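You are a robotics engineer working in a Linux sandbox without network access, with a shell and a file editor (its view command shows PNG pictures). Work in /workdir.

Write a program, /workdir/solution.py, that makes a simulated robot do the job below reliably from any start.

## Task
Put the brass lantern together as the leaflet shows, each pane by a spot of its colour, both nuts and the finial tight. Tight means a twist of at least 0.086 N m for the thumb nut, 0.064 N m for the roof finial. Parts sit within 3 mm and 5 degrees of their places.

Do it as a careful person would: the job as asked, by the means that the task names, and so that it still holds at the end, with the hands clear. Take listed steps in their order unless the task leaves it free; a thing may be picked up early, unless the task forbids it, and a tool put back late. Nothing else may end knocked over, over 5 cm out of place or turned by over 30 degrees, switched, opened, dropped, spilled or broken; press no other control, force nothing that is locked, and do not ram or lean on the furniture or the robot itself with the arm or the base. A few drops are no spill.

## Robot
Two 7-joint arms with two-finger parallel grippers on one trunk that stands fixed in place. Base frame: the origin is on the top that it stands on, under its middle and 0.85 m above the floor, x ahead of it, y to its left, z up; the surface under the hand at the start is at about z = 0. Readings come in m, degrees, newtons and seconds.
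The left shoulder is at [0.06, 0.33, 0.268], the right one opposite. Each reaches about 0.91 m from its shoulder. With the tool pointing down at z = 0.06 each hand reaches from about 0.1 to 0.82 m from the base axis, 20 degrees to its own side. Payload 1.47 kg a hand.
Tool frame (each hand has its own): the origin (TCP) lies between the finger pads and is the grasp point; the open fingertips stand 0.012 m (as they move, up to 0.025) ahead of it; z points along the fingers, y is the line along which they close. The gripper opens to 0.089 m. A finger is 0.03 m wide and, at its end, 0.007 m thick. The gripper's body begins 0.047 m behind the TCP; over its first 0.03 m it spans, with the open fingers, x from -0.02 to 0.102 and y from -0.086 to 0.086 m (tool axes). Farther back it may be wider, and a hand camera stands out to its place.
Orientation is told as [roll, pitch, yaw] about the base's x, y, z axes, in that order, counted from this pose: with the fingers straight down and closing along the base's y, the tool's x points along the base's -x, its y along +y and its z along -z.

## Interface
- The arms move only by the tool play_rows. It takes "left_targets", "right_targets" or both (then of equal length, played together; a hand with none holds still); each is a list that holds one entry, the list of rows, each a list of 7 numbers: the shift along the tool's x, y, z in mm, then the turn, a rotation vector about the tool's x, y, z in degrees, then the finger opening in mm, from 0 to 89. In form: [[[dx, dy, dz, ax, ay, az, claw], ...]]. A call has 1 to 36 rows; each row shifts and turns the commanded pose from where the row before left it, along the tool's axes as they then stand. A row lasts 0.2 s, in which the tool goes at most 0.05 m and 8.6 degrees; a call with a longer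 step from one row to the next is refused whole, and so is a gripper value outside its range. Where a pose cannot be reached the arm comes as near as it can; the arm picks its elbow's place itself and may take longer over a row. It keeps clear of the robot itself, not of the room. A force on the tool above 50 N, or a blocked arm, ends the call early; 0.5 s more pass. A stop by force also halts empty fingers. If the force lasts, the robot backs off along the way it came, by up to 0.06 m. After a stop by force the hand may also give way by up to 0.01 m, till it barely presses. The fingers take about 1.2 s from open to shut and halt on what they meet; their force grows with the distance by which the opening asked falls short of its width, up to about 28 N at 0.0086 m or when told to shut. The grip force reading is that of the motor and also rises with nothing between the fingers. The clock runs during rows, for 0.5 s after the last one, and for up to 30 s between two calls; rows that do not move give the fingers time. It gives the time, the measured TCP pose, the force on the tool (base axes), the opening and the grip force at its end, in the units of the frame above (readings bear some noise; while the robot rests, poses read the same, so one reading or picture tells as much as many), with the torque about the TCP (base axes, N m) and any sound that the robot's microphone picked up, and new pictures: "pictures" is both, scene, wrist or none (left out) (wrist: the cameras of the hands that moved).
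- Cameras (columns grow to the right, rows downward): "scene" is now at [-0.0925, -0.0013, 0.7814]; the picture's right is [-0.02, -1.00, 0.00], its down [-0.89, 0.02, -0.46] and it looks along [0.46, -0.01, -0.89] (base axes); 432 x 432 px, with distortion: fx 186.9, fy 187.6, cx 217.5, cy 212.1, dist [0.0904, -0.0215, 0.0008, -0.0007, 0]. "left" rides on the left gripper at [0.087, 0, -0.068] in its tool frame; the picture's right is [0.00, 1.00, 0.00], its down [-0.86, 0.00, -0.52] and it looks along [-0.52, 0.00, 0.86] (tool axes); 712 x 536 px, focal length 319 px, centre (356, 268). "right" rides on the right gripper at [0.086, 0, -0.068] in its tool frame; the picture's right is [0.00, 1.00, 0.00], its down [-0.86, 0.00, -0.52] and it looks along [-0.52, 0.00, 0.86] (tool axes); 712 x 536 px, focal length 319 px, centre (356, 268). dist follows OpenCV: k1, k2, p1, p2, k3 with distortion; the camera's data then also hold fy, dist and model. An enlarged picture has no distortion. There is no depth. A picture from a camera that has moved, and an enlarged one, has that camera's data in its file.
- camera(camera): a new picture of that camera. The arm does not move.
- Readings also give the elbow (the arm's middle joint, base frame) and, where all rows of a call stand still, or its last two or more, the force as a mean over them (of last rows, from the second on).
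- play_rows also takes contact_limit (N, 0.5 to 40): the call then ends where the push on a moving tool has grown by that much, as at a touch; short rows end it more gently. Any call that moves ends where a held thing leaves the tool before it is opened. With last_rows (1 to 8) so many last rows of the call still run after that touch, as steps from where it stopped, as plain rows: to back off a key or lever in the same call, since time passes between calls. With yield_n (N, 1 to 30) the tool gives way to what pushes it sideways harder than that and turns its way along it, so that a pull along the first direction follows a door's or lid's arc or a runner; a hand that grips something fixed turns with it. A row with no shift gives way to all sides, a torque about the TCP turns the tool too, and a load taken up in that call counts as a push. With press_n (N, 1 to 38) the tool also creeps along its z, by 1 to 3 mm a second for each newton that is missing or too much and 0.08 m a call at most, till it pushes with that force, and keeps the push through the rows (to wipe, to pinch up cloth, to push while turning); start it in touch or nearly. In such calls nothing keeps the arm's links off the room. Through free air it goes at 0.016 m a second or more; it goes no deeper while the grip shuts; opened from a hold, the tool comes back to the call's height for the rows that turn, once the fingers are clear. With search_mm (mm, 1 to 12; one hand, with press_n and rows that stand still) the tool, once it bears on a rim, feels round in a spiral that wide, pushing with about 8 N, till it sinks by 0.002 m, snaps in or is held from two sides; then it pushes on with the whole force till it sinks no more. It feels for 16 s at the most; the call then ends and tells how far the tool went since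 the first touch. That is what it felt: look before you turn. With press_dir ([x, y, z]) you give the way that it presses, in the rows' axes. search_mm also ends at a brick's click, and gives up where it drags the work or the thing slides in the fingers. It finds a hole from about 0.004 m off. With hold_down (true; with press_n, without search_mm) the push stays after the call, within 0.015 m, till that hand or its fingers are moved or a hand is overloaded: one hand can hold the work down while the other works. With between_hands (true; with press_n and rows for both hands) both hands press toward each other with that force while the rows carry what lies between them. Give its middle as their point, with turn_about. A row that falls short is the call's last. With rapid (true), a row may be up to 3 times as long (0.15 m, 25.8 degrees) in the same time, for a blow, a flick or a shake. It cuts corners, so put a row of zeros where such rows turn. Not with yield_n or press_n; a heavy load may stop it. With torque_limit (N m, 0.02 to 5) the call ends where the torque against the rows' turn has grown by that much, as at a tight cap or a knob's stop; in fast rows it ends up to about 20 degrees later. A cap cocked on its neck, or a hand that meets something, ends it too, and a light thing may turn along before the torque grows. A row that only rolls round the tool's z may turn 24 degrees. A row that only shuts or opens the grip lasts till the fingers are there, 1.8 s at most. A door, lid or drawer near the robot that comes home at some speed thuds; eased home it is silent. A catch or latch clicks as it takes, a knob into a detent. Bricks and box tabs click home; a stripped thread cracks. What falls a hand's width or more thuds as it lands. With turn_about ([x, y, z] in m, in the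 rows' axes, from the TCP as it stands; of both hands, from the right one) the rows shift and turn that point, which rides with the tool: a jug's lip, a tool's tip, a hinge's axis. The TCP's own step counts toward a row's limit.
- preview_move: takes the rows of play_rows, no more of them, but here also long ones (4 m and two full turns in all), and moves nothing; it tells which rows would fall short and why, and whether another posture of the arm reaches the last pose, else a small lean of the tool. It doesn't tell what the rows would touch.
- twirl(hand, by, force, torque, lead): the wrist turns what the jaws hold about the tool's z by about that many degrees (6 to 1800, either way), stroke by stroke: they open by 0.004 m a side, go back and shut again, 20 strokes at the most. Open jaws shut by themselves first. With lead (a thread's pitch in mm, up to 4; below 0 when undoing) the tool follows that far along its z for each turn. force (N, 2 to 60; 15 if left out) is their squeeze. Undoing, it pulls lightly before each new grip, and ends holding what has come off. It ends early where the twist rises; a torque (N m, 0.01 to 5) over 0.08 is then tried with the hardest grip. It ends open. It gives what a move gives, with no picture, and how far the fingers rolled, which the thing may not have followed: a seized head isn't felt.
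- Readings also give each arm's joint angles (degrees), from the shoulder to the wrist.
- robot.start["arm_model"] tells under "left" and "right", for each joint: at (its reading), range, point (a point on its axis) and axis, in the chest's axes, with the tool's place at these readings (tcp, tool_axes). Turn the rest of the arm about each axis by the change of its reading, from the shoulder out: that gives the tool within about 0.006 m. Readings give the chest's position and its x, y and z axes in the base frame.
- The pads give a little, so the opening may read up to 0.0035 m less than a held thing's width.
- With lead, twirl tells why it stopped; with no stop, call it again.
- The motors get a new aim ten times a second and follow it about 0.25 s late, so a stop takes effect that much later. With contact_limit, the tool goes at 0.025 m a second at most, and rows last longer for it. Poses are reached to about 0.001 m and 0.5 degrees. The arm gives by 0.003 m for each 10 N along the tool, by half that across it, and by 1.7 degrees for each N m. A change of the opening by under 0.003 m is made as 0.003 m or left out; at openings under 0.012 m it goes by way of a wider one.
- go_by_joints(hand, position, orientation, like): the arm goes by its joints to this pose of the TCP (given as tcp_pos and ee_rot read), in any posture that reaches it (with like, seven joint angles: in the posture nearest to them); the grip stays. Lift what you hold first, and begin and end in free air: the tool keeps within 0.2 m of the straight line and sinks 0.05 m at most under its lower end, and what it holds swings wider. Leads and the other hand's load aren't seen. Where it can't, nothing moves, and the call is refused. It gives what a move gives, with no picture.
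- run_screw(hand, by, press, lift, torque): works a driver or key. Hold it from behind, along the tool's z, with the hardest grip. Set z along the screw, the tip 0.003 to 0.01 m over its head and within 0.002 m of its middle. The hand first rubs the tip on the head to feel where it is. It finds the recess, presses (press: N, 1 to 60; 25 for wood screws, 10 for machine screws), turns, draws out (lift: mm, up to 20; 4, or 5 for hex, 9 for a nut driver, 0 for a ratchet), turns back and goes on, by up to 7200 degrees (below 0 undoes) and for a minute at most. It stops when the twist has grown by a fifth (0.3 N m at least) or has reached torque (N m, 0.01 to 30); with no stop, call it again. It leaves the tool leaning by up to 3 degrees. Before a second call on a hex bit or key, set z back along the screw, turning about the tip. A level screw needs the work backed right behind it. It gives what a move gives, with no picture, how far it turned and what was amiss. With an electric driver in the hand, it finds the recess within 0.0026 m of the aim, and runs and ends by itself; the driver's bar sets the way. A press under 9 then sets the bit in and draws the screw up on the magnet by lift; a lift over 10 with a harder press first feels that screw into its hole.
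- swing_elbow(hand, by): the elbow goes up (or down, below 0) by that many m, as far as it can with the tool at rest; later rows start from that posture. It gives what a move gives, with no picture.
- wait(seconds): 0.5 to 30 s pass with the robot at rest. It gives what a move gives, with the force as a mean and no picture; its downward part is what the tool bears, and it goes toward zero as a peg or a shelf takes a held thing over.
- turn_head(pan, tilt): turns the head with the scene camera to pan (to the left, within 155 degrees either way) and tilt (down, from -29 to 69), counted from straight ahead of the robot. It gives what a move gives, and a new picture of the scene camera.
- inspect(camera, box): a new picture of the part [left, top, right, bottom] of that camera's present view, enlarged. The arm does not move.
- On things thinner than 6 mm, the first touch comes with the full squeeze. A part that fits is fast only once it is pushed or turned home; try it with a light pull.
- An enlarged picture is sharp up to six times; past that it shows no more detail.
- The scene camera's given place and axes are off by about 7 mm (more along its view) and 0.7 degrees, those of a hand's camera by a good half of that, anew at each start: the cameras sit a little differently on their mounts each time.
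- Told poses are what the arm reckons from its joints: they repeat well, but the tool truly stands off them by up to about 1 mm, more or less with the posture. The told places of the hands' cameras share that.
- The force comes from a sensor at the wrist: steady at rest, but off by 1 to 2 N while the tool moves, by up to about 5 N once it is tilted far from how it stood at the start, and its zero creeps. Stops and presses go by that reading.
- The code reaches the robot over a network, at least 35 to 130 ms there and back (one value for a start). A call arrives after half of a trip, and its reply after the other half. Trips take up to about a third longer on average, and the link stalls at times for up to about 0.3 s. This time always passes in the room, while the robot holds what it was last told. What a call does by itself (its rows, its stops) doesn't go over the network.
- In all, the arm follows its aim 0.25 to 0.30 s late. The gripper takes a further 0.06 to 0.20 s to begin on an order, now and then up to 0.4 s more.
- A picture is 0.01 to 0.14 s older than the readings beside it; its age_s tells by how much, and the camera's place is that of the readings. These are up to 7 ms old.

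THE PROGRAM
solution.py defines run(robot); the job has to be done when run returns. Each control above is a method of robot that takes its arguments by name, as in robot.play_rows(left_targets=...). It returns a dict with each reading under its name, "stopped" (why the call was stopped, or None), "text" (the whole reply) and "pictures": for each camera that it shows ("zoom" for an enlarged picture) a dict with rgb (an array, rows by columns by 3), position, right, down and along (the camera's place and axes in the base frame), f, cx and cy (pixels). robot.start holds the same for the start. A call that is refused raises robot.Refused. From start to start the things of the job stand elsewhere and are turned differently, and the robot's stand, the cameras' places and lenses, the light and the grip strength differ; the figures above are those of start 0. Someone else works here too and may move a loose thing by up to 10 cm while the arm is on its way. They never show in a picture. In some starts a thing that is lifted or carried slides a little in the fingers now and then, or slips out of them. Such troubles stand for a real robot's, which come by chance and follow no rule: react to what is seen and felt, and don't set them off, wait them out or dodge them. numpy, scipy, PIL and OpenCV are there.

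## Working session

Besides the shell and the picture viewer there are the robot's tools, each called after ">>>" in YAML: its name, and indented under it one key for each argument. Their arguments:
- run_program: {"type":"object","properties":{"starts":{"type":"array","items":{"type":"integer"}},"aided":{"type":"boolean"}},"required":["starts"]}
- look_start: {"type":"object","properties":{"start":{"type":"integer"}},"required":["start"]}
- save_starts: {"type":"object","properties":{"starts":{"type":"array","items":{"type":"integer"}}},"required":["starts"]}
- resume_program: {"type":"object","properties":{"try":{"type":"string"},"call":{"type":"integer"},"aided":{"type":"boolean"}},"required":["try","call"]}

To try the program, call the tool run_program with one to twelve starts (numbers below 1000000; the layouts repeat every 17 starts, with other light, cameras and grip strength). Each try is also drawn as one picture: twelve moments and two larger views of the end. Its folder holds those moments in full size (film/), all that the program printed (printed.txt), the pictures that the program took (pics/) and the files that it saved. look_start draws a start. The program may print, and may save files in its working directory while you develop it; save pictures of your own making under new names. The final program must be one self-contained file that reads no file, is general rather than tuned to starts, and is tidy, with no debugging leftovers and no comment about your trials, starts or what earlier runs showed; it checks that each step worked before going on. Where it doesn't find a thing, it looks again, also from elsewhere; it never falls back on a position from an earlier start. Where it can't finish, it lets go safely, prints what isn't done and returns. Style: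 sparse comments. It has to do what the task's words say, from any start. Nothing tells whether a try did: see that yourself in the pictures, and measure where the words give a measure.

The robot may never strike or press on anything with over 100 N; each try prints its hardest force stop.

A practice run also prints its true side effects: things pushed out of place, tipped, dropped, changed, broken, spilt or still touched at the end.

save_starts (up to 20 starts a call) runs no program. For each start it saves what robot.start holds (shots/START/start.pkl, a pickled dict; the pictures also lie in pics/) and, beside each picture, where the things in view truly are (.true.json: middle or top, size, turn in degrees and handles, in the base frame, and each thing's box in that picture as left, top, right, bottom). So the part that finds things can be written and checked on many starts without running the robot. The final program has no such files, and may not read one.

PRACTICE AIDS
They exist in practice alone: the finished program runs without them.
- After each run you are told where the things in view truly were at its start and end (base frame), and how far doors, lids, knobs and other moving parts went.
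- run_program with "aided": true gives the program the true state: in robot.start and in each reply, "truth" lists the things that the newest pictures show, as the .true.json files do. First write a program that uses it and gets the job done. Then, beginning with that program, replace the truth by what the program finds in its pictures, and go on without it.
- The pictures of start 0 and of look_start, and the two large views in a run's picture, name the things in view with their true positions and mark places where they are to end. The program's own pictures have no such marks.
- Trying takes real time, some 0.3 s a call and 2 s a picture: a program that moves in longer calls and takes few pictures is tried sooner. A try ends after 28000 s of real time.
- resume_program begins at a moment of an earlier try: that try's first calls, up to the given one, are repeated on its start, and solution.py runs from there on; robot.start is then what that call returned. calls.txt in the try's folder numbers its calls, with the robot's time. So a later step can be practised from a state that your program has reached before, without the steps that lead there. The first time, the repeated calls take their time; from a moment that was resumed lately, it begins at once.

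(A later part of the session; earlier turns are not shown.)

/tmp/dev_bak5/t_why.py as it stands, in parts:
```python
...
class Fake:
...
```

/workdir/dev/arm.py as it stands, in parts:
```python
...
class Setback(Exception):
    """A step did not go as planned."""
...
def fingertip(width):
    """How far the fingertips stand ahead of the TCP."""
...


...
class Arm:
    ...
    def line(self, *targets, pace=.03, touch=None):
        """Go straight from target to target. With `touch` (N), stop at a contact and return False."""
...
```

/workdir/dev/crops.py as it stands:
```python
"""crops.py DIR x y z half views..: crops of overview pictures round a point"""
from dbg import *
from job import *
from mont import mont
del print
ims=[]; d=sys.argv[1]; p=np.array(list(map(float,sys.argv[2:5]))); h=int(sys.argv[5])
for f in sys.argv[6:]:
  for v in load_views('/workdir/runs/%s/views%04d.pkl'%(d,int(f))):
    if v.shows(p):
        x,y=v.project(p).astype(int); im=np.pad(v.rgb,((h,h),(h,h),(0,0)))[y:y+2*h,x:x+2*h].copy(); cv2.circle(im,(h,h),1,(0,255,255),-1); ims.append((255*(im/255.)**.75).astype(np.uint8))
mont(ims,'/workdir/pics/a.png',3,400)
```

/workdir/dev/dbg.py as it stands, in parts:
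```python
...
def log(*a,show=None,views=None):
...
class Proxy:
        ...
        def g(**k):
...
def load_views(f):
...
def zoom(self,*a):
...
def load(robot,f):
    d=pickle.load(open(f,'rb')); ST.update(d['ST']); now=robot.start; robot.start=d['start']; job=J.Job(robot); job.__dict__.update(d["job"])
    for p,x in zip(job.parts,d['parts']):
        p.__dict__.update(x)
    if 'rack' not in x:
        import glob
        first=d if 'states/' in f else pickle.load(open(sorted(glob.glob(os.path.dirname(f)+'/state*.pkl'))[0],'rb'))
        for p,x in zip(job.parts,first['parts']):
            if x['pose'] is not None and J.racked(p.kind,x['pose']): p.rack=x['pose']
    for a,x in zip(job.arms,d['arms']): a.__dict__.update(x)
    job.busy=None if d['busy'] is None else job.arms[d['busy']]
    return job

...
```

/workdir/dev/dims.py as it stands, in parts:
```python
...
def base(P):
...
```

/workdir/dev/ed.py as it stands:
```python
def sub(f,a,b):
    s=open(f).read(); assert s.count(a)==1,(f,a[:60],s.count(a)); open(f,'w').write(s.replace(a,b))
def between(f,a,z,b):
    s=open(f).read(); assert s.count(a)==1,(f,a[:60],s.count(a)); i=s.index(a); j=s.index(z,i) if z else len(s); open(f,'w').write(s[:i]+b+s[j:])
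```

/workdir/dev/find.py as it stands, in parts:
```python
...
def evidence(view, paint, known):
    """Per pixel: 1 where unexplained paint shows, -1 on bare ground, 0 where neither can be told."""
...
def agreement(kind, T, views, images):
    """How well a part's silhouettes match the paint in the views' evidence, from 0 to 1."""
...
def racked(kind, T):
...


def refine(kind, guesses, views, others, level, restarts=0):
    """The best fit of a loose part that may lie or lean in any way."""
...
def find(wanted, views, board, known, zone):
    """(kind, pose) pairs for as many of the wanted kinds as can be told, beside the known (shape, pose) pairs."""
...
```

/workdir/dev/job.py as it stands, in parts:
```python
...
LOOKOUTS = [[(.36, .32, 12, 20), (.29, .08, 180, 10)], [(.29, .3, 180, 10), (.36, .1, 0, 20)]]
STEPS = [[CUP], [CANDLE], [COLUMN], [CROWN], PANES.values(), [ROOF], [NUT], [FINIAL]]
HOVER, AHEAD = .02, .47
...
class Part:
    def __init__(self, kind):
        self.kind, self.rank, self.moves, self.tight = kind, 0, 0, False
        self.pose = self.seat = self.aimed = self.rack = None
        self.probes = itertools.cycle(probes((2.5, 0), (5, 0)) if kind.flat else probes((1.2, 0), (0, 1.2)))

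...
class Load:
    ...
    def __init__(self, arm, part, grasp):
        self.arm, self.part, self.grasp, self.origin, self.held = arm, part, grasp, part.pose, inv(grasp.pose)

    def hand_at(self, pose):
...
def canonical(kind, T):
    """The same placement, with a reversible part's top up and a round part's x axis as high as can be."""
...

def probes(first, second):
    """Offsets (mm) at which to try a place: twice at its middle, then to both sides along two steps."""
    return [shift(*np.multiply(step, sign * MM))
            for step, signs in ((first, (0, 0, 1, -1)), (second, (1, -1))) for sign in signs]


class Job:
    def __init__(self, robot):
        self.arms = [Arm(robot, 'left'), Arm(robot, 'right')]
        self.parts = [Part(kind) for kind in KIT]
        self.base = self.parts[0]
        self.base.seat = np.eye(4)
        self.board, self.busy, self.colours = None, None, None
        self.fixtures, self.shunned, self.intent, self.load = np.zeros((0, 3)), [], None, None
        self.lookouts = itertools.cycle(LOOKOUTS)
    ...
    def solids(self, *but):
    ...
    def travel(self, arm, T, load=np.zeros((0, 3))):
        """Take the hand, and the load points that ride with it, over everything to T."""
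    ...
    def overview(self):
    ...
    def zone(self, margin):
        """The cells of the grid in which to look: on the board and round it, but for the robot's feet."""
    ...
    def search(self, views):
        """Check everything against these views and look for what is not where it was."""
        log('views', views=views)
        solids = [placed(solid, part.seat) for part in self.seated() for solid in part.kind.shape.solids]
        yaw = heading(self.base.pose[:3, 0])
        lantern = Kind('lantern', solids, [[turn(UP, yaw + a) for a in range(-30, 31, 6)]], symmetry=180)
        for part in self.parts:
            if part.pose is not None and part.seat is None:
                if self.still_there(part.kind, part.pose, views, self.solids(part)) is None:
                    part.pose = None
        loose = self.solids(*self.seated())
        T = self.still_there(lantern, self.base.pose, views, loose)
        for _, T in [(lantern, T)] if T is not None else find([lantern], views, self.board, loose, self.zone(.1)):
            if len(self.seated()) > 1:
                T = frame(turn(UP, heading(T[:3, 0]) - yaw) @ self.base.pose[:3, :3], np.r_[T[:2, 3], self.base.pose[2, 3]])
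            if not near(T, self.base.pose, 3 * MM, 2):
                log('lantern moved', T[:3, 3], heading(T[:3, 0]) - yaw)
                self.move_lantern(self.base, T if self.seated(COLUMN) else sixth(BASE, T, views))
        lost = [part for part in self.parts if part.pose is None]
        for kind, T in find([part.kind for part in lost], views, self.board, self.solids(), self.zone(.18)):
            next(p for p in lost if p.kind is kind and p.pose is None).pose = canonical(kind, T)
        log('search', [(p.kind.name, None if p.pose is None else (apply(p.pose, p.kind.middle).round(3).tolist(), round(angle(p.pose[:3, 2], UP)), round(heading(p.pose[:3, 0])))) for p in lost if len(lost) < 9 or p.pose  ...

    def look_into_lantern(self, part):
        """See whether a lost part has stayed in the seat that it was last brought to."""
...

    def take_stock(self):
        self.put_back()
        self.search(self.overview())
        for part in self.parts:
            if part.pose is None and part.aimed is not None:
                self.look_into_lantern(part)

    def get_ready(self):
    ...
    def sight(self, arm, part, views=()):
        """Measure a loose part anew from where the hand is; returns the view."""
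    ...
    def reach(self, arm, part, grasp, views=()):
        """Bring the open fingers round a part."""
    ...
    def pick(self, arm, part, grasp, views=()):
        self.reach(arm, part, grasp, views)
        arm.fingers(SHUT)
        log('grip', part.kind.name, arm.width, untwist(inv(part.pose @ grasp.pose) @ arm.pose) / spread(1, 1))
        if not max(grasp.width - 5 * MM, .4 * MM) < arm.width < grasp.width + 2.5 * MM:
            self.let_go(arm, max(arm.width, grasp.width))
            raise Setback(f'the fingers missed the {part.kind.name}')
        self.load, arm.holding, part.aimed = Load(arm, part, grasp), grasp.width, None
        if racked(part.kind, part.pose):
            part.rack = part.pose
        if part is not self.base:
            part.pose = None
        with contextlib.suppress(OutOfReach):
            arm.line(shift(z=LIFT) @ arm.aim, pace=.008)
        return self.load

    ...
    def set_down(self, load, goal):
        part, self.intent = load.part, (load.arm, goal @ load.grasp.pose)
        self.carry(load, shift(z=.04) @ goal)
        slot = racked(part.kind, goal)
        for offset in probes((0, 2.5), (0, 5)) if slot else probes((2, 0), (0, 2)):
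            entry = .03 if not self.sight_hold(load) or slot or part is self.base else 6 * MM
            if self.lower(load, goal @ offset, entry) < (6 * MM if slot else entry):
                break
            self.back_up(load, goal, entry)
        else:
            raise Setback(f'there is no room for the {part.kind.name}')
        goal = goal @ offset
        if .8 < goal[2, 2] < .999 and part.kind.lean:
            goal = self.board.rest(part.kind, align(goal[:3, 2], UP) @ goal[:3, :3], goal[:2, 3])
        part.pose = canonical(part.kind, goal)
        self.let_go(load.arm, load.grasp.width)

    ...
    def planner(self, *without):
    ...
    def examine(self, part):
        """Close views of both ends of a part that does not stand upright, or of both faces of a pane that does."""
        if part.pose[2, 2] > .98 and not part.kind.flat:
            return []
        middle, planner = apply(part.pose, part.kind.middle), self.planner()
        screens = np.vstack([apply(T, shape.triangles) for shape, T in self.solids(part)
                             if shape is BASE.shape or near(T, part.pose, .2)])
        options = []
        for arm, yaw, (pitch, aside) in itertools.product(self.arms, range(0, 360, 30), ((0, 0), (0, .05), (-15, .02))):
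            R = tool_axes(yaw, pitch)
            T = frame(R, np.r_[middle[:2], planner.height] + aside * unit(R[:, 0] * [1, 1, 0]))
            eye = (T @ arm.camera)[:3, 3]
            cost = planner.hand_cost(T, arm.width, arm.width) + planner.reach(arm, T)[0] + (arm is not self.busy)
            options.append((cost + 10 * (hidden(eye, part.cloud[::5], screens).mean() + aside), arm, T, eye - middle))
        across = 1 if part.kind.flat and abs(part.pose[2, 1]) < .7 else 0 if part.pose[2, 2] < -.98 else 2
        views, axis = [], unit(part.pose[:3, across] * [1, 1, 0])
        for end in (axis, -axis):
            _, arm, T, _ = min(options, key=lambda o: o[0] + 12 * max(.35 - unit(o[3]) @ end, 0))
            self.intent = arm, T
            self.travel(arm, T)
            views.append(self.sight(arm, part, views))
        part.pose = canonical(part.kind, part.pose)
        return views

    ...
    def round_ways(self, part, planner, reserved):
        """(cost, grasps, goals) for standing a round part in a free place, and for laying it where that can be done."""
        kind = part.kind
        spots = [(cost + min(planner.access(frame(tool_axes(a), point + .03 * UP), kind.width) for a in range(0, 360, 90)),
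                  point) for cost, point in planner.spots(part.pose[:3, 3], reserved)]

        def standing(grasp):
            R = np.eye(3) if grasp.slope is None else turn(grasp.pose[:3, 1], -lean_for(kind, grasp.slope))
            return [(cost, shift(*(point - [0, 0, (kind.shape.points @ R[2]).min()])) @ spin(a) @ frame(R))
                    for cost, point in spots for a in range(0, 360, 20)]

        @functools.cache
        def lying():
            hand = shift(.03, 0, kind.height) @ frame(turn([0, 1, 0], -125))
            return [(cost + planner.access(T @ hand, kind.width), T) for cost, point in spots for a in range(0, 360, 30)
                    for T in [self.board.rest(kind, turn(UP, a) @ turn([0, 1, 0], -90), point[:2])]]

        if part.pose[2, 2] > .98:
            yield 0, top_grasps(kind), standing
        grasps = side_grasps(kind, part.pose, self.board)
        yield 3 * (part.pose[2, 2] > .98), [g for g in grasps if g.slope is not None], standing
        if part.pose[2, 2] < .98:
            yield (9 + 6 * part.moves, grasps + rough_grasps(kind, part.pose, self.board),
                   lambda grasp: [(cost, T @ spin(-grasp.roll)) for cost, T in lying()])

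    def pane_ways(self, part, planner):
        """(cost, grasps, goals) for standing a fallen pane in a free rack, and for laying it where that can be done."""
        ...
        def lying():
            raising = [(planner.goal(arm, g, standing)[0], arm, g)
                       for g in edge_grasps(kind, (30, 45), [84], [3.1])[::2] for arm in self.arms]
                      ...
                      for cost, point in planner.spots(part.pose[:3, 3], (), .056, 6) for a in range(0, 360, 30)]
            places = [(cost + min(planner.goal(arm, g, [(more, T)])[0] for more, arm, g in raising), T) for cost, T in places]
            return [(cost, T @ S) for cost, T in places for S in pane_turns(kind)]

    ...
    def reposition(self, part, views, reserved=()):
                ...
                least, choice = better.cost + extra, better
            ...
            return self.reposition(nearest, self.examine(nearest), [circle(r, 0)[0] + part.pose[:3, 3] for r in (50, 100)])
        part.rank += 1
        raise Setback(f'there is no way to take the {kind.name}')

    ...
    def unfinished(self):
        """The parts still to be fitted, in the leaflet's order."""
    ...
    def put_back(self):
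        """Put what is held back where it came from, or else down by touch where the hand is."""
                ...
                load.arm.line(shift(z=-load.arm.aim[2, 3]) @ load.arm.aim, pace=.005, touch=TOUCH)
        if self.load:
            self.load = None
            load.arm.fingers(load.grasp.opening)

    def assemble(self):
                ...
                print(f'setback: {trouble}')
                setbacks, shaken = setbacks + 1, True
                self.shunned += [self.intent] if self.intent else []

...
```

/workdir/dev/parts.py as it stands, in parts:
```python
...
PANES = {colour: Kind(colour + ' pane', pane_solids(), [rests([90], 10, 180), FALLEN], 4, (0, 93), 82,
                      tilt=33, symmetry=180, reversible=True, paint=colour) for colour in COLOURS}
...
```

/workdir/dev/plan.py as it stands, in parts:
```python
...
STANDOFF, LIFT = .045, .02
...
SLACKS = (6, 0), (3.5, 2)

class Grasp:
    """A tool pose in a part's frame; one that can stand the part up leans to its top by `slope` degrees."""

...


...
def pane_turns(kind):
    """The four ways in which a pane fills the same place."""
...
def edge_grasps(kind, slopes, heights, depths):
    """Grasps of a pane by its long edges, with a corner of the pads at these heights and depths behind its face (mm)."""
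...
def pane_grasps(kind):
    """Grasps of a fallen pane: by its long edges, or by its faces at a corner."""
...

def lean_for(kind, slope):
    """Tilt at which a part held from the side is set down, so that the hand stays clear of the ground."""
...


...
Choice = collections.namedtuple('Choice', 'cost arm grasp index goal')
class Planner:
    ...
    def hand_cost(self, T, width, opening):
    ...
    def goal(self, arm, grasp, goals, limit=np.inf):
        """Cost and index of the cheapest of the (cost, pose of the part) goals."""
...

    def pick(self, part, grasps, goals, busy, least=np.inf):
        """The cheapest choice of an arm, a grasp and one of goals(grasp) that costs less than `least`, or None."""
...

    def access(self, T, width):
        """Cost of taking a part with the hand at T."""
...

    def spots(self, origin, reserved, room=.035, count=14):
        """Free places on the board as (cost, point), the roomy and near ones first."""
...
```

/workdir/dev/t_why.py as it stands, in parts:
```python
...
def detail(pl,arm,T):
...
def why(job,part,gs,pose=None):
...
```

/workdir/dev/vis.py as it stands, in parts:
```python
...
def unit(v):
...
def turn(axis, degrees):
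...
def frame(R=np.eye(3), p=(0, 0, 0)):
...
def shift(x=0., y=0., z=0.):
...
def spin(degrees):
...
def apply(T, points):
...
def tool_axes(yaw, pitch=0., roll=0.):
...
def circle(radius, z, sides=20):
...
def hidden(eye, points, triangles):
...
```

View /workdir/pics/a.png

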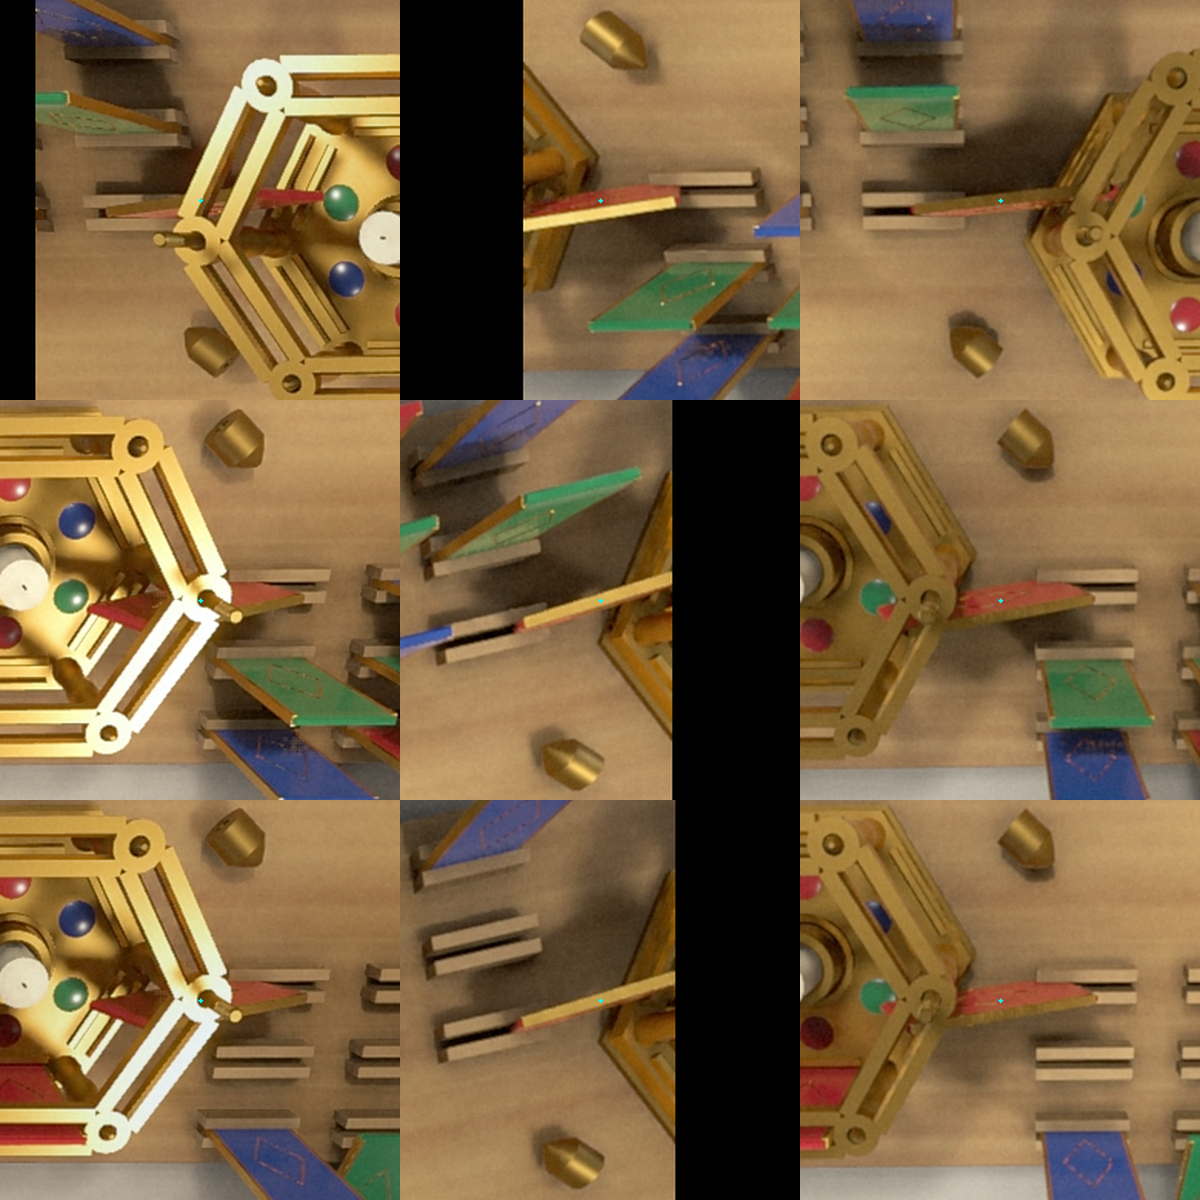

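```bash
cd /workdir/dev; ls /workdir/runs/036_start42/*.pkl | grep -v "/o" | xargs -n1 basename | tr '\n' ' '; grep -n "pane\|setback" /workdir/runs/036_start42/log.txt | tail -22 | cut -c1-170; python crops.py 036_start42 .202 -.044 .03 130 453
```

```text
state0066.pkl state0081.pkl state0110.pkl state0137.pkl state0156.pkl state0176.pkl state0197.pkl state0218.pkl state0239.pkl state0261.pkl state0290.pkl state0313.pkl state0345.pkl state0370.pkl state0406.pkl state0453.pkl state0475.pkl state0500.pkl state0535.pkl state0569.pkl state0624.pkl state0651.pkl state0685.pkl state0717.pkl state0755.pkl state0791.pkl state0825.pkl views0066.pkl views0406.pkl views0453.pkl views0535.pkl views0569.pkl views0624.pkl views0685.pkl views0717.pkl views0755.pkl views0791.pkl views0825.pkl 164:600 setback: the part slipped out of the fingers 
167:628/1194 sight blue pane [0.2014 -0.0421 0.0343] d [-0.0005 -0.0002 0.0001] tilt 90.12 0.6638 0.8777 #71
168:630/1199 sight blue pane [0.2017 -0.0421 0.0342] d [0.0003 0.0000 -0.0000] tilt 89.69 0.6053 0.7884 #72
177:655/1266 sight blue pane [0.2016 -0.0420 0.0342] d [-0.0001 0.0001 -0.0000] tilt 90.18 0.6742 0.8778 #77
178:657/1271 sight blue pane [0.2018 -0.0420 0.0343] d [0.0002 0.0000 0.0001] tilt 89.75 0.6089 0.7876 #78
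179:657 setback: there is no way to take the blue pane ([0.2143, 0.1429, 0.0476], [0.3, 0.0, 0.5], [-0.04, 0.09, -0.02], [62.0, 17.9, 10.8, 131.1, -36.3, 23.2, -105.9])
182:687/1334 sight blue pane [0.2015 -0.0420 0.0342] d [-0.0003 -0.0000 -0.0001] tilt 90.12 0.6662 0.8801 #79
183:689/1340 sight blue pane [0.2018 -0.0419 0.0340] d [0.0004 0.0002 -0.0003] tilt 89.97 0.5954 0.8255 #80
184:689 setback: there is no way to take the blue pane ([0.2143, 0.1429, 0.0476], [0.3, 0.0, 0.5], [-0.04, 0.09, -0.02], [62.0, 17.9, 10.8, 131.1, -36.3, 23.2, -105.9])
187:721/1403 sight blue pane [0.2013 -0.0422 0.0342] d [-0.0006 -0.0003 0.0002] tilt 89.95 0.679 0.8771 #81
188:733/1423 sight blue pane [0.2015 -0.0427 0.0342] d [0.0002 -0.0005 0.0000] tilt 89.91 0.6661 0.8091 #82
189:733 setback: there is no way to take the blue pane ([0.2143, 0.1429, 0.0476], [0.3, 0.0, 0.5], [-0.04, 0.09, -0.02], [62.0, 17.9, 10.8, 131.1, -36.3, 23.2, -105.9])
192:757/1476 sight blue pane [0.2014 -0.0421 0.0342] d [-0.0001 0.0006 -0.0000] tilt 90.04 0.6798 0.8798 #83
193:770/1498 sight blue pane [0.2019 -0.0424 0.0339] d [0.0005 -0.0003 -0.0003] tilt 89.78 0.6093 0.8462 #84
194:770 setback: there is no way to take the blue pane ([0.2143, 0.1429, 0.0476], [0.3, 0.0, 0.5], [-0.04, 0.09, -0.02], [62.0, 17.9, 10.8, 131.1, -36.3, 23.2, -105.9])
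197:795/1547 sight blue pane [0.2015 -0.0419 0.0342] d [-0.0004 0.0005 0.0003] tilt 90.1 0.667 0.877 #85
198:797/1551 sight blue pane [0.2018 -0.0421 0.0343] d [0.0003 -0.0002 0.0001] tilt 89.6 0.5999 0.7122 #86
199:797 setback: there is no way to take the blue pane ([0.2143, 0.1429, 0.0476], [0.3, 0.0, 0.5], [-0.04, 0.09, -0.02], [62.0, 17.9, 10.8, 131.1, -36.3, 23.2, -105.9])
202:827/1616 sight blue pane [0.2016 -0.0420 0.0343] d [-0.0002 0.0001 -0.0000] tilt 90.14 0.6751 0.8792 #87
203:829/1622 sight blue pane [0.2019 -0.0420 0.0340] d [0.0003 -0.0000 -0.0002] tilt 90.08 0.6785 0.7996 #88
204:829 setback: there is no way to take the blue pane ([0.2143, 0.1429, 0.0476], [0.3, 0.0, 0.5], [-0.04, 0.09, -0.02], [62.0, 17.9, 10.8, 131.1, -36.3, 23.2, -105.9])
205:834 not done: blue pane, roof, nut, nut, finial 
```

View /workdir/pics/a.png

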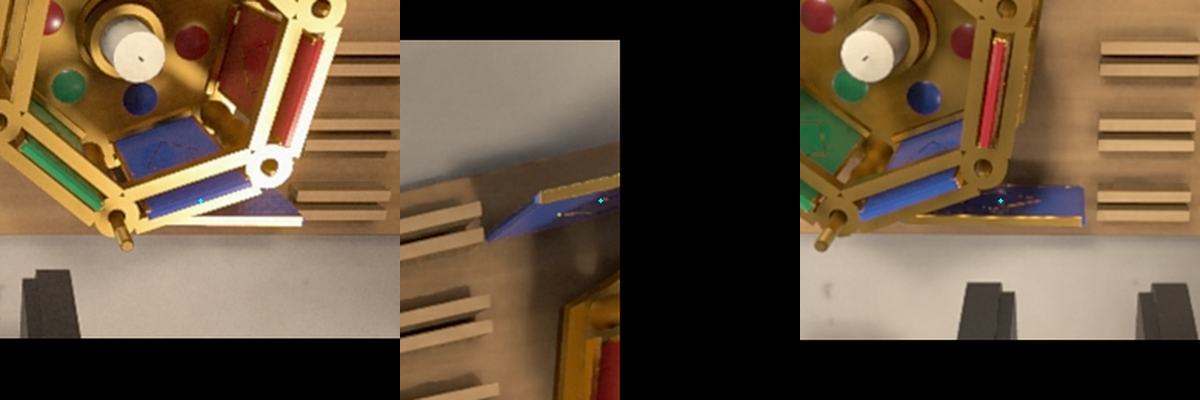

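```bash
cd /workdir/dev; cat > t_x.py <<'EOT'
import sys; sys.argv=sys.argv[:1]
from t_why import *
job=load(Fake(),'/workdir/runs/036_start42/state0685.pkl')
part=job.unfinished()[0]; print(part.kind.name,part.pose.round(3),job.base.pose[:3,3])
gs=[g for g in pane_grasps(part.kind) if g.width==part.kind.width and (part.pose@g.pose)[2,2]<-.4 and g.slack>4]
why(job,part,gs)
EOT
python t_x.py
```

```text
blue pane [[ 0.001 -1.     0.007  0.201]
 [ 0.004  0.007  1.    -0.088]
 [-1.    -0.001  0.004  0.034]
 [ 0.     0.     0.     1.   ]] [0.2928 0.0062 0.0125]
None [-0.   -0.5  -0.87] yaw-90 gr16.5 obs0.0 ft82 far-148 hcinf ['nolow', 'L: M: U: U: =0.1']
None [ 0.    0.5  -0.86] yaw90 gr16.1 obs9.5 ft52 far-149 hc0.5 ['L: M: U: U: =2.0', 'nolow']
None [-0.   -0.5  -0.87] yaw90 gr16.5 obs0.0 ft110 far-148 hcinf ['nolow', 'L: M: U: U: =inf']
None [ 0.    0.5  -0.86] yaw-90 gr16.1 obs9.5 ft52 far-149 hc0.5 ['L: M: U: U: =inf', 'nolow']
None [-0.   -0.7  -0.71] yaw-90 gr9.0 obs0.0 ft44 far-148 hcinf ['L: nomid', 'L: M: U: U: =0.3']
None [ 0.01  0.71 -0.7 ] yaw90 gr7.5 obs0.0 ft18 far-149 hcinf ['L:oth-30 M:oth-55,oh-5 U:oth-12 noup(oth-39,oh-5) =inf', 'nolow']
None [-0.   -0.7  -0.71] yaw90 gr14.8 obs0.0 ft44 far-148 hcinf ['L: nomid', 'L: M: U: U: =inf']
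None [ 0.01  0.71 -0.7 ] yaw-90 gr14.4 obs10.5 ft18 far-149 hc0.4 ['L:oth-30 M:oth-55,oh-5 U:oth-12 noup(oth-39) =inf', 'nolow']
None [-0.01 -0.86 -0.5 ] yaw-90 gr-24.0 obs0.0 ft23 far-148 hcinf ['L: nomid', 'L: M:oth-38 U: noup(oth-21) =inf']
None [ 0.01  0.87 -0.5 ] yaw90 gr-25.4 obs0.0 ft18 far-149 hcinf ['L:oth-76 M:oth-119,oh-9,j4-21 noup(oth-62) noup(ik) =inf', 'nolow']
None [-0.01 -0.86 -0.5 ] yaw90 gr14.4 obs0.0 ft23 far-148 hcinf ['L: nomid', 'L: M:oth-38 U: noup(oth-21) =inf']
None [ 0.01  0.87 -0.5 ] yaw-90 gr14.1 obs9.6 ft18 far-149 hc0.5 ['L:oth-76 M:oth-119,oh-9,j4-21 noup(oth-62) noup(ik) =inf', 'nolow']
```

```bash
cd /workdir/dev; cat >> t_x.py <<'EOT'
g=gs[1]; arm=job.arms[0]; pl=job.planner(part)
more,step=pl.reach(arm,part.pose@g.pose); print(step)
cloud=part.cloud[::4]+[0,0,LIFT]
print([round(pl.tree.query(cloud+step*s)[0].min()*1e3,1) for s in np.linspace(0,1,12)])
ways=list(job.pane_ways(part,pl)); goals=ways[0][2](g)
for c,T in goals:
    P=T@g.pose
    if P[2,2]<0: print(round(c,1),T[:3,3].round(3),P[:3,2].round(2),round(pl.hand_cost(P,g.width,g.width+RELEASE),1),detail(pl,arm,P))
EOT
python t_x.py | tail -16
```

```text
None [-0.01 -0.86 -0.5 ] yaw90 gr14.4 obs0.0 ft23 far-148 hcinf ['L: nomid', 'L: M:oth-38 U: noup(oth-21) =inf']
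None [ 0.01  0.87 -0.5 ] yaw-90 gr14.1 obs9.6 ft18 far-149 hc0.5 ['L:oth-76 M:oth-119,oh-9,j4-21 noup(oth-62) noup(ik) =inf', 'nolow']
[0.     0.     0.2162]
[np.float64(13.4), np.float64(21.9), np.float64(17.7), np.float64(17.9), np.float64(19.5), np.float64(26.3), np.float64(33.0), np.float64(46.0), np.float64(62.4), np.float64(79.7), np.float64(97.9), np.float64(116.6)]
0.2 [ 0.278 -0.12   0.105] [-0.   -0.87 -0.5 ] inf L: M: U: U: =5.0
0.2 [ 0.278 -0.12   0.105] [ 0.    0.87 -0.5 ] 0.0 nolow
2.4 [ 0.238 -0.195  0.105] [ 0.   -0.87 -0.5 ] inf L: M: U: U: =6.6
2.4 [ 0.238 -0.195  0.105] [-0.    0.87 -0.5 ] 0.0 nolow
0.3 [ 0.197 -0.121  0.105] [-0.   -0.87 -0.5 ] inf nolow
0.3 [ 0.197 -0.121  0.105] [ 0.    0.87 -0.5 ] 0.0 nolow
3.2 [ 0.198 -0.195  0.105] [-0.   -0.87 -0.5 ] 0.9 nolow
3.2 [ 0.198 -0.195  0.105] [ 0.    0.87 -0.5 ] 0.0 nolow
0.3 [ 0.238 -0.121  0.105] [ 0.   -0.87 -0.5 ] inf nolow
0.3 [ 0.238 -0.121  0.105] [-0.    0.87 -0.5 ] 0.0 nolow
0.9 [ 0.278 -0.196  0.105] [ 0.   -0.87 -0.5 ] inf L: M: U: U: =6.4
0.9 [ 0.278 -0.196  0.105] [-0.    0.87 -0.5 ] 0.0 nolow
```

```bash
cd /workdir/runs; for d in 03[1-6]_start*; do awk -v d=$d '/ grip /{g=$3" "$4; n=0; s=""} / hold /{h=$0} /lowered/{if(g~/pane/){s=s" | "$3" "$4" "$5" "$6}} /^S[0-9]/{if(s!="" && f){print d,"  ok after:",g,s; f=0}; s=""} /does not go in/{print d,g,substr(s,1,150); sub(/.*pane/,"",h); print "        hold",h; f=1; s=""}' $d/log.txt; done | cut -c1-200 | head -70
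```

```text
032_start28 column 0.0136 
        hold 486/898 hold column [1.2 -0.2 -0.0 0.1 -3.8 -0.4] 0.8125 0.0136 #35
032_start31 blue pane  | [17.1 0.9 -77.9] 79.74 | [17.1 0.9 -78.1] 79.97 | [6.3 0.4 -72.8] 73.11 | [6.6 0.9 -73.0] 73.31 | [14.5 0.9 -80.6] 81.94 | [18.5 0.6 -74.3] 76.52 |
        hold  [-11.2 1.1 13.6 0.8 10.0 -1.8] 0.4157 0.0044 #61
032_start31   ok after: blue pane  | [0.3 -1.1 0.7] -0.6814
033_start45 blue pane  | [-0.8 0.7 -3.0] 3.053 | [-1.1 0.8 -3.1] 3.131 | [-0.9 1.4 -83.7] 83.75 | [-0.6 1.0 -3.6] 3.637 | [0.0 1.5 -3.6] 3.637 | [-0.7 1.7 -3.9] 3.937 | [-0
        hold  [-0.9 1.0 -1.6 0.7 0.4 -0.1] 0.5053 0.0044 #56
033_start45   ok after: blue pane  | [-1.4 0.1 -10.4] 10.44 | [0.0 0.0 -14.3] 14.33 | [-0.3 -0.3 -14.8] 14.84 | [-0.4 0.3 -14.1] 14.08 | [-0.1 -0.1 -14.5] 14.51 | [0.1 -0.3 -14.1] 14.1
036_start38 green pane  | [-0.5 -0.0 -59.4] 59.39
        hold  [-1.6 -0.0 -0.8 -0.0 0.3 0.0] 1 0.0044 #50
036_start38   ok after: green pane  | [-1.4 -0.1 0.1] -0.05517
036_start38 green pane  | [-1.1 -0.1 -58.2] 58.25
        hold  [-0.5 0.0 -0.4 0.0 0.6 0.0] 1 0.0044 #56
036_start38   ok after: green pane  | [-1.0 0.1 -9.2] 9.185 | [-0.1 -0.2 -2.3] 2.329
036_start38 green pane  | [-24.8 -0.4 -78.8] 82.6
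        hold  [-0.3 0.0 -1.1 -0.0 1.0 0.0] 1 0.0044 #92
036_start38   ok after: green pane  | [0.1649 0.2739 -0.7846] 0.7078
036_start38 green pane  | [9.3 -0.5 -56.7] 57.5
        hold  [-0.6 0.0 0.2 0.0 0.7 0.0] 1 0.0044 #98
036_start38   ok after: green pane  | [1.4 -0.5 -11.3] 11.35 | [1.4 -0.3 -10.7] 10.82 | [0.2 0.4 -3.6] 3.62
036_start38 green pane  | [-15.8 -0.2 -81.1] 82.64
        hold  [-0.7 -0.0 -0.6 -0.0 0.7 -0.0] 1 0.0044 #105
036_start38   ok after: green pane  | [-3.0 0.1 -13.1] 13.42 | [-0.1722 0.3785 -0.1480] 0.1766
036_start38 green pane  | [12.9 -0.2 -80.8] 81.85
        hold  [-0.3 0.0 0.7 0.0 0.4 0.0] 1 0.0044 #112
036_start38   ok after: green pane  | [3.1 -0.8 -15.9] 16.15 | [1.7 -0.4 -5.2] 5.46
036_start38 green pane  | [-24.5 0.6 -51.6] 57.1
        hold  [0.7 -0.0 -0.4 -0.0 0.9 -0.0] 1 0.0044 #119
```

```bash
cd /workdir/dev; ls /workdir/runs/036_start38/*.pkl | grep -v "/o" | xargs -n1 basename | tr '\n' ' '; cat > t_x.py <<'EOT'
import sys; sys.argv=sys.argv[:1]
from t_why import *
import find as F
D='/workdir/runs/036_start38/'
job=load(Fake(),D+'state0797.pkl'); true=[p.pose for p in job.parts if p.kind.name=='red pane' and p.seat is None][0]; print(true.round(3))
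kind=PANES['red']
for n in (440,503,565,614,671,797,880):
    job=load(Fake(),D+'state%04d.pkl'%n); views=load_views(D+'views%04d.pkl'%n)
    part=[p for p in job.parts if p.kind is kind and p.seat is None and (p.pose is None or not racked(kind,p.pose))][0]; part.pose=None
    known=job.solids(); images=[evidence(v,kind.paint,known) for v in views]
    T,share,_=refine(kind,[true],views,known,job.board.level,4)
    print(n,'true: share %.2f match %.2f'%(share,agreement(kind,T,views,images)),apply(T,kind.middle),'red px',[int((im>0).sum()) for im in images])
    F.find.log.clear(); t=time.process_time(); r=find([kind],views,job.board,known,job.zone(.18)); print('   ',len(r),[(l[1].round(3),round(l[2],2),round(l[3],2)) for l in F.find.log],'%.0fs'%(time.process_time()-t))
EOT
python t_x.py
```

```text
state0060.pkl state0089.pkl state0120.pkl state0154.pkl state0175.pkl state0196.pkl state0215.pkl state0243.pkl state0272.pkl state0293.pkl state0314.pkl state0342.pkl state0365.pkl state0395.pkl state0440.pkl state0503.pkl state0565.pkl state0614.pkl state0637.pkl state0671.pkl state0705.pkl state0748.pkl state0771.pkl state0797.pkl state0828.pkl state0880.pkl state0946.pkl state1008.pkl state1077.pkl views0060.pkl views0440.pkl views0503.pkl views0565.pkl views0614.pkl views0671.pkl views0797.pkl views0880.pkl views0946.pkl views1008.pkl views1077.pkl [[-0.032 -0.998 -0.058  0.277]
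 [ 0.341 -0.066  0.938 -0.118]
 [-0.939  0.01   0.343  0.031]
 [ 0.     0.     0.     1.   ]]
440 true: share 0.50 match 0.24 [ 0.2748 -0.0833  0.0487] red px [0, 67, 596, 147]
    0 [(array([ 0.275, -0.055,  0.039]), np.float64(0.49), np.float64(0.37)), (array([ 0.274, -0.052,  0.039]), np.float64(0.45), np.float64(0.35))] 3s
503 true: share 0.50 match 0.52 [ 0.2744 -0.0752  0.0478] red px [0, 490, 153, 1064]
    1 [(array([ 0.273, -0.077,  0.044]), np.float64(0.57), np.float64(0.5))] 4s
565 true: share 0.51 match 0.27 [ 0.2748 -0.0864  0.0468] red px [0, 85, 704, 180]
    0 [(array([ 0.275, -0.057,  0.041]), np.float64(0.53), np.float64(0.43)), (array([ 0.275, -0.058,  0.042]), np.float64(0.53), np.float64(0.43))] 3s
614 true: share 0.50 match 0.48 [ 0.2752 -0.0805  0.0472] red px [0, 509, 236, 1071]
    1 [(array([ 0.274, -0.077,  0.035]), np.float64(0.52), np.float64(0.52))] 4s
671 true: share 0.46 match 0.33 [ 0.2762 -0.0814  0.0509] red px [0, 225, 712, 235]
    0 [(array([ 0.276, -0.062,  0.042]), np.float64(0.55), np.float64(0.44)), (array([ 0.276, -0.059,  0.042]), np.float64(0.54), np.float64(0.43)), (array([ 0.276, -0.057,  0.042]), np.float64(0.53), np.float64(0.42))] 3s
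797 true: share 0.51 match 0.52 [ 0.2747 -0.0753  0.0464] red px [0, 477, 194, 1055]
    1 [(array([ 0.275, -0.075,  0.047]), np.float64(0.6), np.float64(0.53))] 2s
880 true: share 0.50 match 0.34 [ 0.2758 -0.077   0.0495] red px [0, 175, 625, 273]
    0 [(array([ 0.276, -0.065,  0.042]), np.float64(0.54), np.float64(0.44)), (array([ 0.276, -0.064,  0.043]), np.float64(0.53), np.float64(0.43))] 3s
```

```bash
cd /workdir/dev; python - <<'EOT'
from ed import *
between('plan.py','class Grasp:','@functools.cache\ndef top_grasps','''class Grasp(collections.namedtuple('Grasp', 'pose width cost slack slope roll draw',
                                   defaults=(None, 0, np.zeros(3)))):
    """A tool pose in a part's frame, with `slack` mm beside each open finger.

    One that can stand the part up leans to its top by `slope` degrees. `draw` is the way out from under an overhang.
    """

    @property
    def opening(self):
        return self.width + 2 * self.slack * MM


''')
between('plan.py','@functools.cache\ndef pane_grasps','def lean_for','''def face_grasps(kind, slopes, height):
    """Grasps of a pane by its faces, from over one long edge at this height (mm)."""
    return [Grasp(shift(PANE_HALF - .011, 0, height * MM) @ frame(turn([0, 1, 0], -90 - slope))
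                  @ shift(z=.01 - fingertip(kind.width)) @ spin(flip), kind.width, extra, slack)
            for slope, flip, (slack, extra) in itertools.product(slopes, (0, 180), SLACKS)]


@functools.cache
def pane_grasps(kind):
    """Grasps of a fallen pane."""
    grasps = edge_grasps(kind, range(0, 91, 15), (58, 84), (2.4, 3.1, 7, 11))
    grasps += face_grasps(kind, range(0, 76, 15), 82) + face_grasps(kind, (0, 15, 30), 55)
    return [g._replace(pose=S @ g.pose) for g in grasps for S in pane_turns(kind)]


''')
between('plan.py','    def pick(self, part, grasps','    def access(','''    def taking(self, arm, part, grasp):
        """Cost of reaching a part and of getting it out, and the grasp with the way out."""
        T, cloud = part.pose @ grasp.pose, part.cloud[::4] + LIFT * UP
        cost, along = self.reach(arm, T)[0], unit(part.pose[:3, 2] * [1, 1, 0])

        def gap(start, step):
            return min(self.tree.query(cloud + start + step * share, distance_upper_bound=.01)[0].min()
                       for share in np.linspace(.07, 1, 12))

        fallen = part.kind.flat and not racked(part.kind, part.pose)
        for length in (0, .04, -.04, .07, -.07) if fallen and cost < np.inf else (0,):
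            draw = along * length
            more, step = self.reach(arm, shift(*draw) @ T)
            if more < np.inf and gap(draw, step) > 4 * MM and (not length or gap(0, draw) > 1.5 * MM):
                squeeze = self.hand_cost(shift(*draw + LIFT * UP) @ T, grasp.width, grasp.width) if length else 0
                if squeeze < np.inf:
                    return max(cost, more) + squeeze + abs(length) / .02, grasp._replace(draw=draw)
        return np.inf, grasp

    def pick(self, part, grasps, goals, busy, least=np.inf):
        """The cheapest choice of an arm, a grasp and one of goals(grasp) that costs less than `least`, or None."""
        order, choice = itertools.count(), None
        picks = [(grasp.cost + self.hand_cost(part.pose @ grasp.pose, grasp.width, grasp.opening)
                  + .5 * (arm is not busy), next(order), arm, grasp, False) for grasp in grasps for arm in self.arms]
        heapq.heapify(picks)
        while picks and picks[0][0] + 1.5 < least:
            cost, _, arm, grasp, reached = heapq.heappop(picks)
            if not reached:
                more, grasp = self.taking(arm, part, grasp)
                heapq.heappush(picks, (cost + more, next(order), arm, grasp, True))
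                continue
            rest, index = self.goal(arm, grasp, goals(grasp), least - cost)
            if index is not None:
                least = cost + rest
                choice = Choice(least, arm, grasp, index, goals(grasp)[index][1])
        return choice

''')
sub('job.py','''        self.pose = self.seat = self.aimed = self.rack = None
        self.probes = itertools.cycle(probes((2.5, 0), (5, 0)) if kind.flat else probes((1.2, 0), (0, 1.2)))''','''        self.pose = self.seat = self.aimed = self.rack = self.last_seen = None
        self.probes = itertools.cycle(probes((2.5, 0)) if kind.flat else probes((1.2, 0), (0, 1.2)))''')
sub('job.py','''        self.arm, self.part, self.grasp, self.origin, self.held = arm, part, grasp, part.pose, inv(grasp.pose)
''','''        self.arm, self.part, self.grasp = arm, part, grasp
        self.origin, self.held = shift(*grasp.draw) @ part.pose, inv(grasp.pose)
''')
between('job.py','def probes(first','class Job','''def probes(*steps):
    """Offsets (mm) at which to try a place: twice at its middle, then to both sides along each step."""
    return [np.eye(4)] * 2 + [shift(*np.multiply(step, sign * MM)) for step in steps for sign in (1, -1)]


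''')
sub('job.py','''                    part.pose = None
        loose =''','''                    part.pose, part.last_seen = None, apply(part.pose, part.kind.middle)
        loose =''')
sub('job.py','''    def take_stock(self):
        self.put_back()
        self.search(self.overview())
        for part in self.parts:
            if part.pose is None and part.aimed is not None:
                self.look_into_lantern(part)
''','''    def viewpoints(self, cloud, screens, directions):
        """For each direction, bring a hand to where it sees these points from that side, and yield its arm."""
        middle, planner, options = cloud.mean(0), self.planner(), []
        screens = np.vstack([apply(T, shape.triangles) for shape, T in screens
                             if shape is BASE.shape or np.linalg.norm(T[:3, 3] - middle) < .2])
        for arm, yaw, (pitch, aside) in itertools.product(self.arms, range(0, 360, 30), VIEWPOINTS):
            R = tool_axes(yaw, pitch)
            T = frame(R, np.r_[middle[:2], planner.height] + aside * unit(R[:, 0] * [1, 1, 0]))
            eye = (T @ arm.camera)[:3, 3]
            cost = planner.hand_cost(T, arm.width, arm.width) + planner.reach(arm, T)[0] + (arm is not self.busy)
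            options.append((cost + 10 * (hidden(eye, cloud[::5], screens).mean() + aside), arm, T, unit(eye - middle)))
        for way in directions:
            _, arm, T, _ = min(options, key=lambda o: o[0] + 12 * max(.35 - o[3] @ way, 0))
            self.intent = arm, T
            self.travel(arm, T)
            yield arm

    def look_around(self, part):
        """Look for a lost part from three sides of the place where it was last."""
        cloud = np.vstack([circle(r, 30)[0] for r in (40, 100)]) + part.last_seen * [1, 1, 0]
        ways = [turn(UP, 120 * k + 40 * part.rank)[:, 0] for k in range(3)]
        views = [arm.zoom(cloud) for arm in self.viewpoints(cloud, self.solids(), ways)]
        log('views', views=views)
        for kind, T in find([part.kind], views, self.board, self.solids(), self.zone(.18)):
            part.pose = canonical(kind, T)
        log('around', part.kind.name, part.last_seen, None if part.pose is None else apply(part.pose, part.kind.middle))

    def take_stock(self):
        self.put_back()
        self.search(self.overview())
        for part in self.parts:
            if part.pose is None and part.aimed is not None:
                self.look_into_lantern(part)
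            if part.pose is None and part.last_seen is not None:
                self.look_around(part)
''')
between('job.py','        middle, planner = apply(part.pose, part.kind.middle), self.planner()','        part.pose = canonical(part.kind, part.pose)\n        return views','''        across = 1 if part.kind.flat and abs(part.pose[2, 1]) < .7 else 0 if part.pose[2, 2] < -.98 else 2
        views, axis = [], unit(part.pose[:3, across] * [1, 1, 0])
        for arm in self.viewpoints(part.cloud, self.solids(part), (axis, -axis)):
            views.append(self.sight(arm, part, views))
''')
sub('job.py',"STEPS = [[CUP]","VIEWPOINTS = (0, 0), (0, .05), (-15, .02)\nSTEPS = [[CUP]")
sub('job.py','''            arm.line(shift(z=LIFT) @ arm.aim, pace=.008)
''','''            arm.line(shift(z=LIFT) @ arm.aim, shift(*grasp.draw + LIFT * UP) @ arm.aim, pace=.008)
''')
sub('job.py','''        if self.load:
            self.load = None
            load.arm''','''        if self.load:
            self.load, load.part.last_seen = None, load.arm.pose[:3, 3]
            load.arm''')
sub('job.py','(6 * MM if slot else entry)','(9 * MM if slot else entry)')
between('job.py','            raising = [(planner.goal','            places = [(cost + min(','''            grasps = edge_grasps(kind, (30, 45), [84], [3.1]) + face_grasps(kind, (45, 60), 82)
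            raising = [(planner.goal(arm, g, standing)[0], arm, g) for g in grasps[::2] for arm in self.arms]
            places = [(cost, self.board.rest(kind, turn(UP, a) @ R, point[:2]))
                      for cost, point in planner.spots(part.pose[:3, 3], (), .056, 6) for a in range(0, 360, 30)
                      for R in (turn([1, 0, 0], 90), turn([0, 1, 0], -90))]
''')
sub('job.py','''        part.rank += 1
        raise Setback(f'there is no way''','''        raise Setback(f'there is no way''')
sub('job.py','''                setbacks, shaken = setbacks + 1, True
''','''                setbacks, shaken, part.rank = setbacks + 1, True, part.rank + 1
''')
sub('dbg.py',"        p.__dict__.update(x)\n","        p.__dict__.update(x)\n        if p.pose is None and p.last_seen is None: p.last_seen=x.get('rack') if x.get('rack') is None else x['rack'][:3,3]\n")
EOT
grep -n "Grasp(" plan.py | cut -c1-150; timeout 560 python t_plan.py /workdir/runs/036_start42/state0685.pkl /workdir/runs/036_start38/state0797.pkl /workdir/runs/036_start38/state0503.pkl
```

```text
14:class Grasp(collections.namedtuple('Grasp', 'pose width cost slack slope roll draw',
35:    return [Grasp(P @ shift(z=kind.tip + PAD * np.sin(np.radians(abs(tilt)))) @ frame(turn([0, 1, 0], tilt) @ DOWN) @ back,
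67:            grasps += [Grasp(T @ spin(flip), kind.width, cost + extra, slack,
87:                grasps += [Grasp(T @ spin(flip), width, cost, slack) for flip in (0, 180)]
99:    return [Grasp(spin(90) @ shift(kind.width / 2 - depth * MM, 0, height * MM) @ frame(turn([0, 1, 0], -90 - slope))
106:    return [Grasp(shift(PANE_HALF - .011, 0, height * MM) @ frame(turn([0, 1, 0], -90 - slope))
/workdir/runs/036_start42/state0685.pkl 69s MOVE(blue pane l None z-0.96->276,-243 lie $16) MOVE(blue pane r None z-0.87->278,-196 up $5) MOVE(nut r 15 z-0.97->253,166 up $8) MOVE(nut r None z-0.98->212,140 lie $16) MOVE(nut r 15 z-0.97->223,176 up $8) MOVE(finial r None z-0.85->333,-261 lie $21) MOVE(finial r 30 z-0.87->343,-274 up $8) 
797 setback: there is no way to take the red pane
797 setback: there is no way to take the red pane
797 setback: there is no way to take the red pane
797 setback: there is no way to take the red pane
797 setback: there is no way to take the red pane
/workdir/runs/036_start38/state0797.pkl 59s MOVE(green pane l None z-0.72->236,-195 up $9) green pane:l/10$9 MOVE(nut l 15 z-0.97->222,149 up $13) MOVE(nut l None z-0.90->331,352 lie $22) blue pane:l/10$7 ['red pane', 'roof', 'nut', 'nut', 'finial']
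/workdir/runs/036_start38/state0503.pkl 62s green pane:l/10$8 red pane:l/25$10 MOVE(red pane r None z-0.69->196,-196 up $17) red pane:r/16$11 MOVE(nut r None z-0.98->211,142 lie $18) MOVE(nut r 15 z-0.97->222,179 up $8) MOVE(nut l 10 z-0.97->363,-141 up $10) MOVE(finial r 30 z-0.83->354,-271 up $15) 
```

```bash
cd /workdir/dev; cat > t_x.py <<'EOT'
import sys; sys.argv=sys.argv[:1]
from t_why import *
for n in (503,797):
  job=load(Fake(),'/workdir/runs/036_start38/state%04d.pkl'%n)
  for p in job.parts:
    if p.kind.name=='green pane' and p.seat is None: p.pose=None
  part=[p for p in job.parts if p.kind.name=='red pane' and p.seat is None and not racked(p.kind,p.pose)][0]; print(part.pose.round(3))
  pl=job.planner(part); cloud=part.cloud[::4]; along=unit(part.pose[:3,2]*[1,1,0])
  for h in (0,5,10,15,20):
    print(h,[round(pl.tree.query(cloud+[0,0,h*MM]-along*d*MM)[0].min()*1e3,1) for d in (0,5,10,20,30,40,50,70)])
  for g in pane_grasps(part.kind):
    c=pl.hand_cost(part.pose@g.pose,g.width,g.opening)
    if c<np.inf and g.slack>4: print((part.pose@g.pose)[:3,2].round(2),g.width,round(c,1),[(round(pl.reach(a,part.pose@g.pose)[0],1),round(pl.taking(a,part,g)[0],1)) for a in job.arms])
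EOT
python t_x.py | sed 's/np.float64//g'
```

```text
[[-0.054 -0.995 -0.086  0.277]
 [ 0.273 -0.097  0.957 -0.121]
 [-0.961  0.028  0.276  0.031]
 [ 0.     0.     0.     1.   ]]
0 [(1.1), (0.5), (0.6), (0.9), (1.4), (1.0), (0.6), (0.4)]
5 [(0.9), (1.2), (1.3), (0.6), (1.3), (1.1), (0.7), (0.4)]
10 [(1.9), (0.7), (1.4), (1.9), (0.7), (1.0), (2.2), (1.0)]
15 [(2.8), (3.0), (2.7), (2.6), (3.6), (4.2), (4.2), (1.2)]
20 [(7.3), (7.3), (7.2), (7.2), (7.7), (9.2), (3.4), (1.7)]
[-0.05  0.27 -0.96] 0.004 6.5 [((3.7), inf), ((1.6), inf)]
[-0.05  0.27 -0.96] 0.004 6.5 [((3.3), (5.9)), ((1.0), (3.9))]
[-0.07  0.51 -0.86] 0.004 2.2 [((4.3), inf), ((2.5), (6.1))]
[[-0.032 -0.998 -0.058  0.277]
 [ 0.341 -0.066  0.938 -0.118]
 [-0.939  0.01   0.343  0.031]
 [ 0.     0.     0.     1.   ]]
0 [(1.4), (0.7), (1.1), (0.5), (1.7), (1.2), (1.3), (1.0)]
5 [(1.6), (0.8), (2.0), (1.3), (0.8), (1.2), (2.2), (1.5)]
10 [(1.7), (2.2), (1.5), (1.6), (0.9), (1.3), (2.6), (1.0)]
15 [(3.7), (2.8), (3.0), (2.8), (2.5), (3.6), (6.0), (3.5)]
20 [(4.2), (5.4), (7.6), (7.5), (7.4), (7.8), (10.8), (7.9)]
[-0.03  0.34 -0.94] 0.004 1.0 [((0.3), (2.6)), ((2.4), (17.2))]
[-0.03  0.34 -0.94] 0.004 1.0 [((3.9), (6.3)), ((2.3), (17.1))]
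[-0.05  0.57 -0.82] 0.004 1.9 [(inf, inf), ((3.4), (11.3))]
[-0.05  0.57 -0.82] 0.004 1.9 [(inf, inf), ((3.4), (11.2))]
[-0.06  0.76 -0.64] 0.004 4.9 [(inf, inf), ((3.8), (5.8))]
[-0.06  0.9  -0.42] 0.004 8.8 [(inf, inf), (inf, inf)]
[-0.03  0.34 -0.94] 0.004 0.1 [((0.2), (2.4)), ((1.7), (7.4))]
[-0.03  0.34 -0.94] 0.004 0.9 [((3.6), (6.0)), ((1.7), (7.2))]
[-0.05  0.57 -0.82] 0.004 0.1 [((1.3), inf), ((3.1), (6.6))]
[-0.05  0.57 -0.82] 0.004 0.1 [((4.2), inf), ((3.1), (6.5))]
[-0.06  0.76 -0.64] 0.004 0.1 [(inf, inf), (inf, inf)]
```

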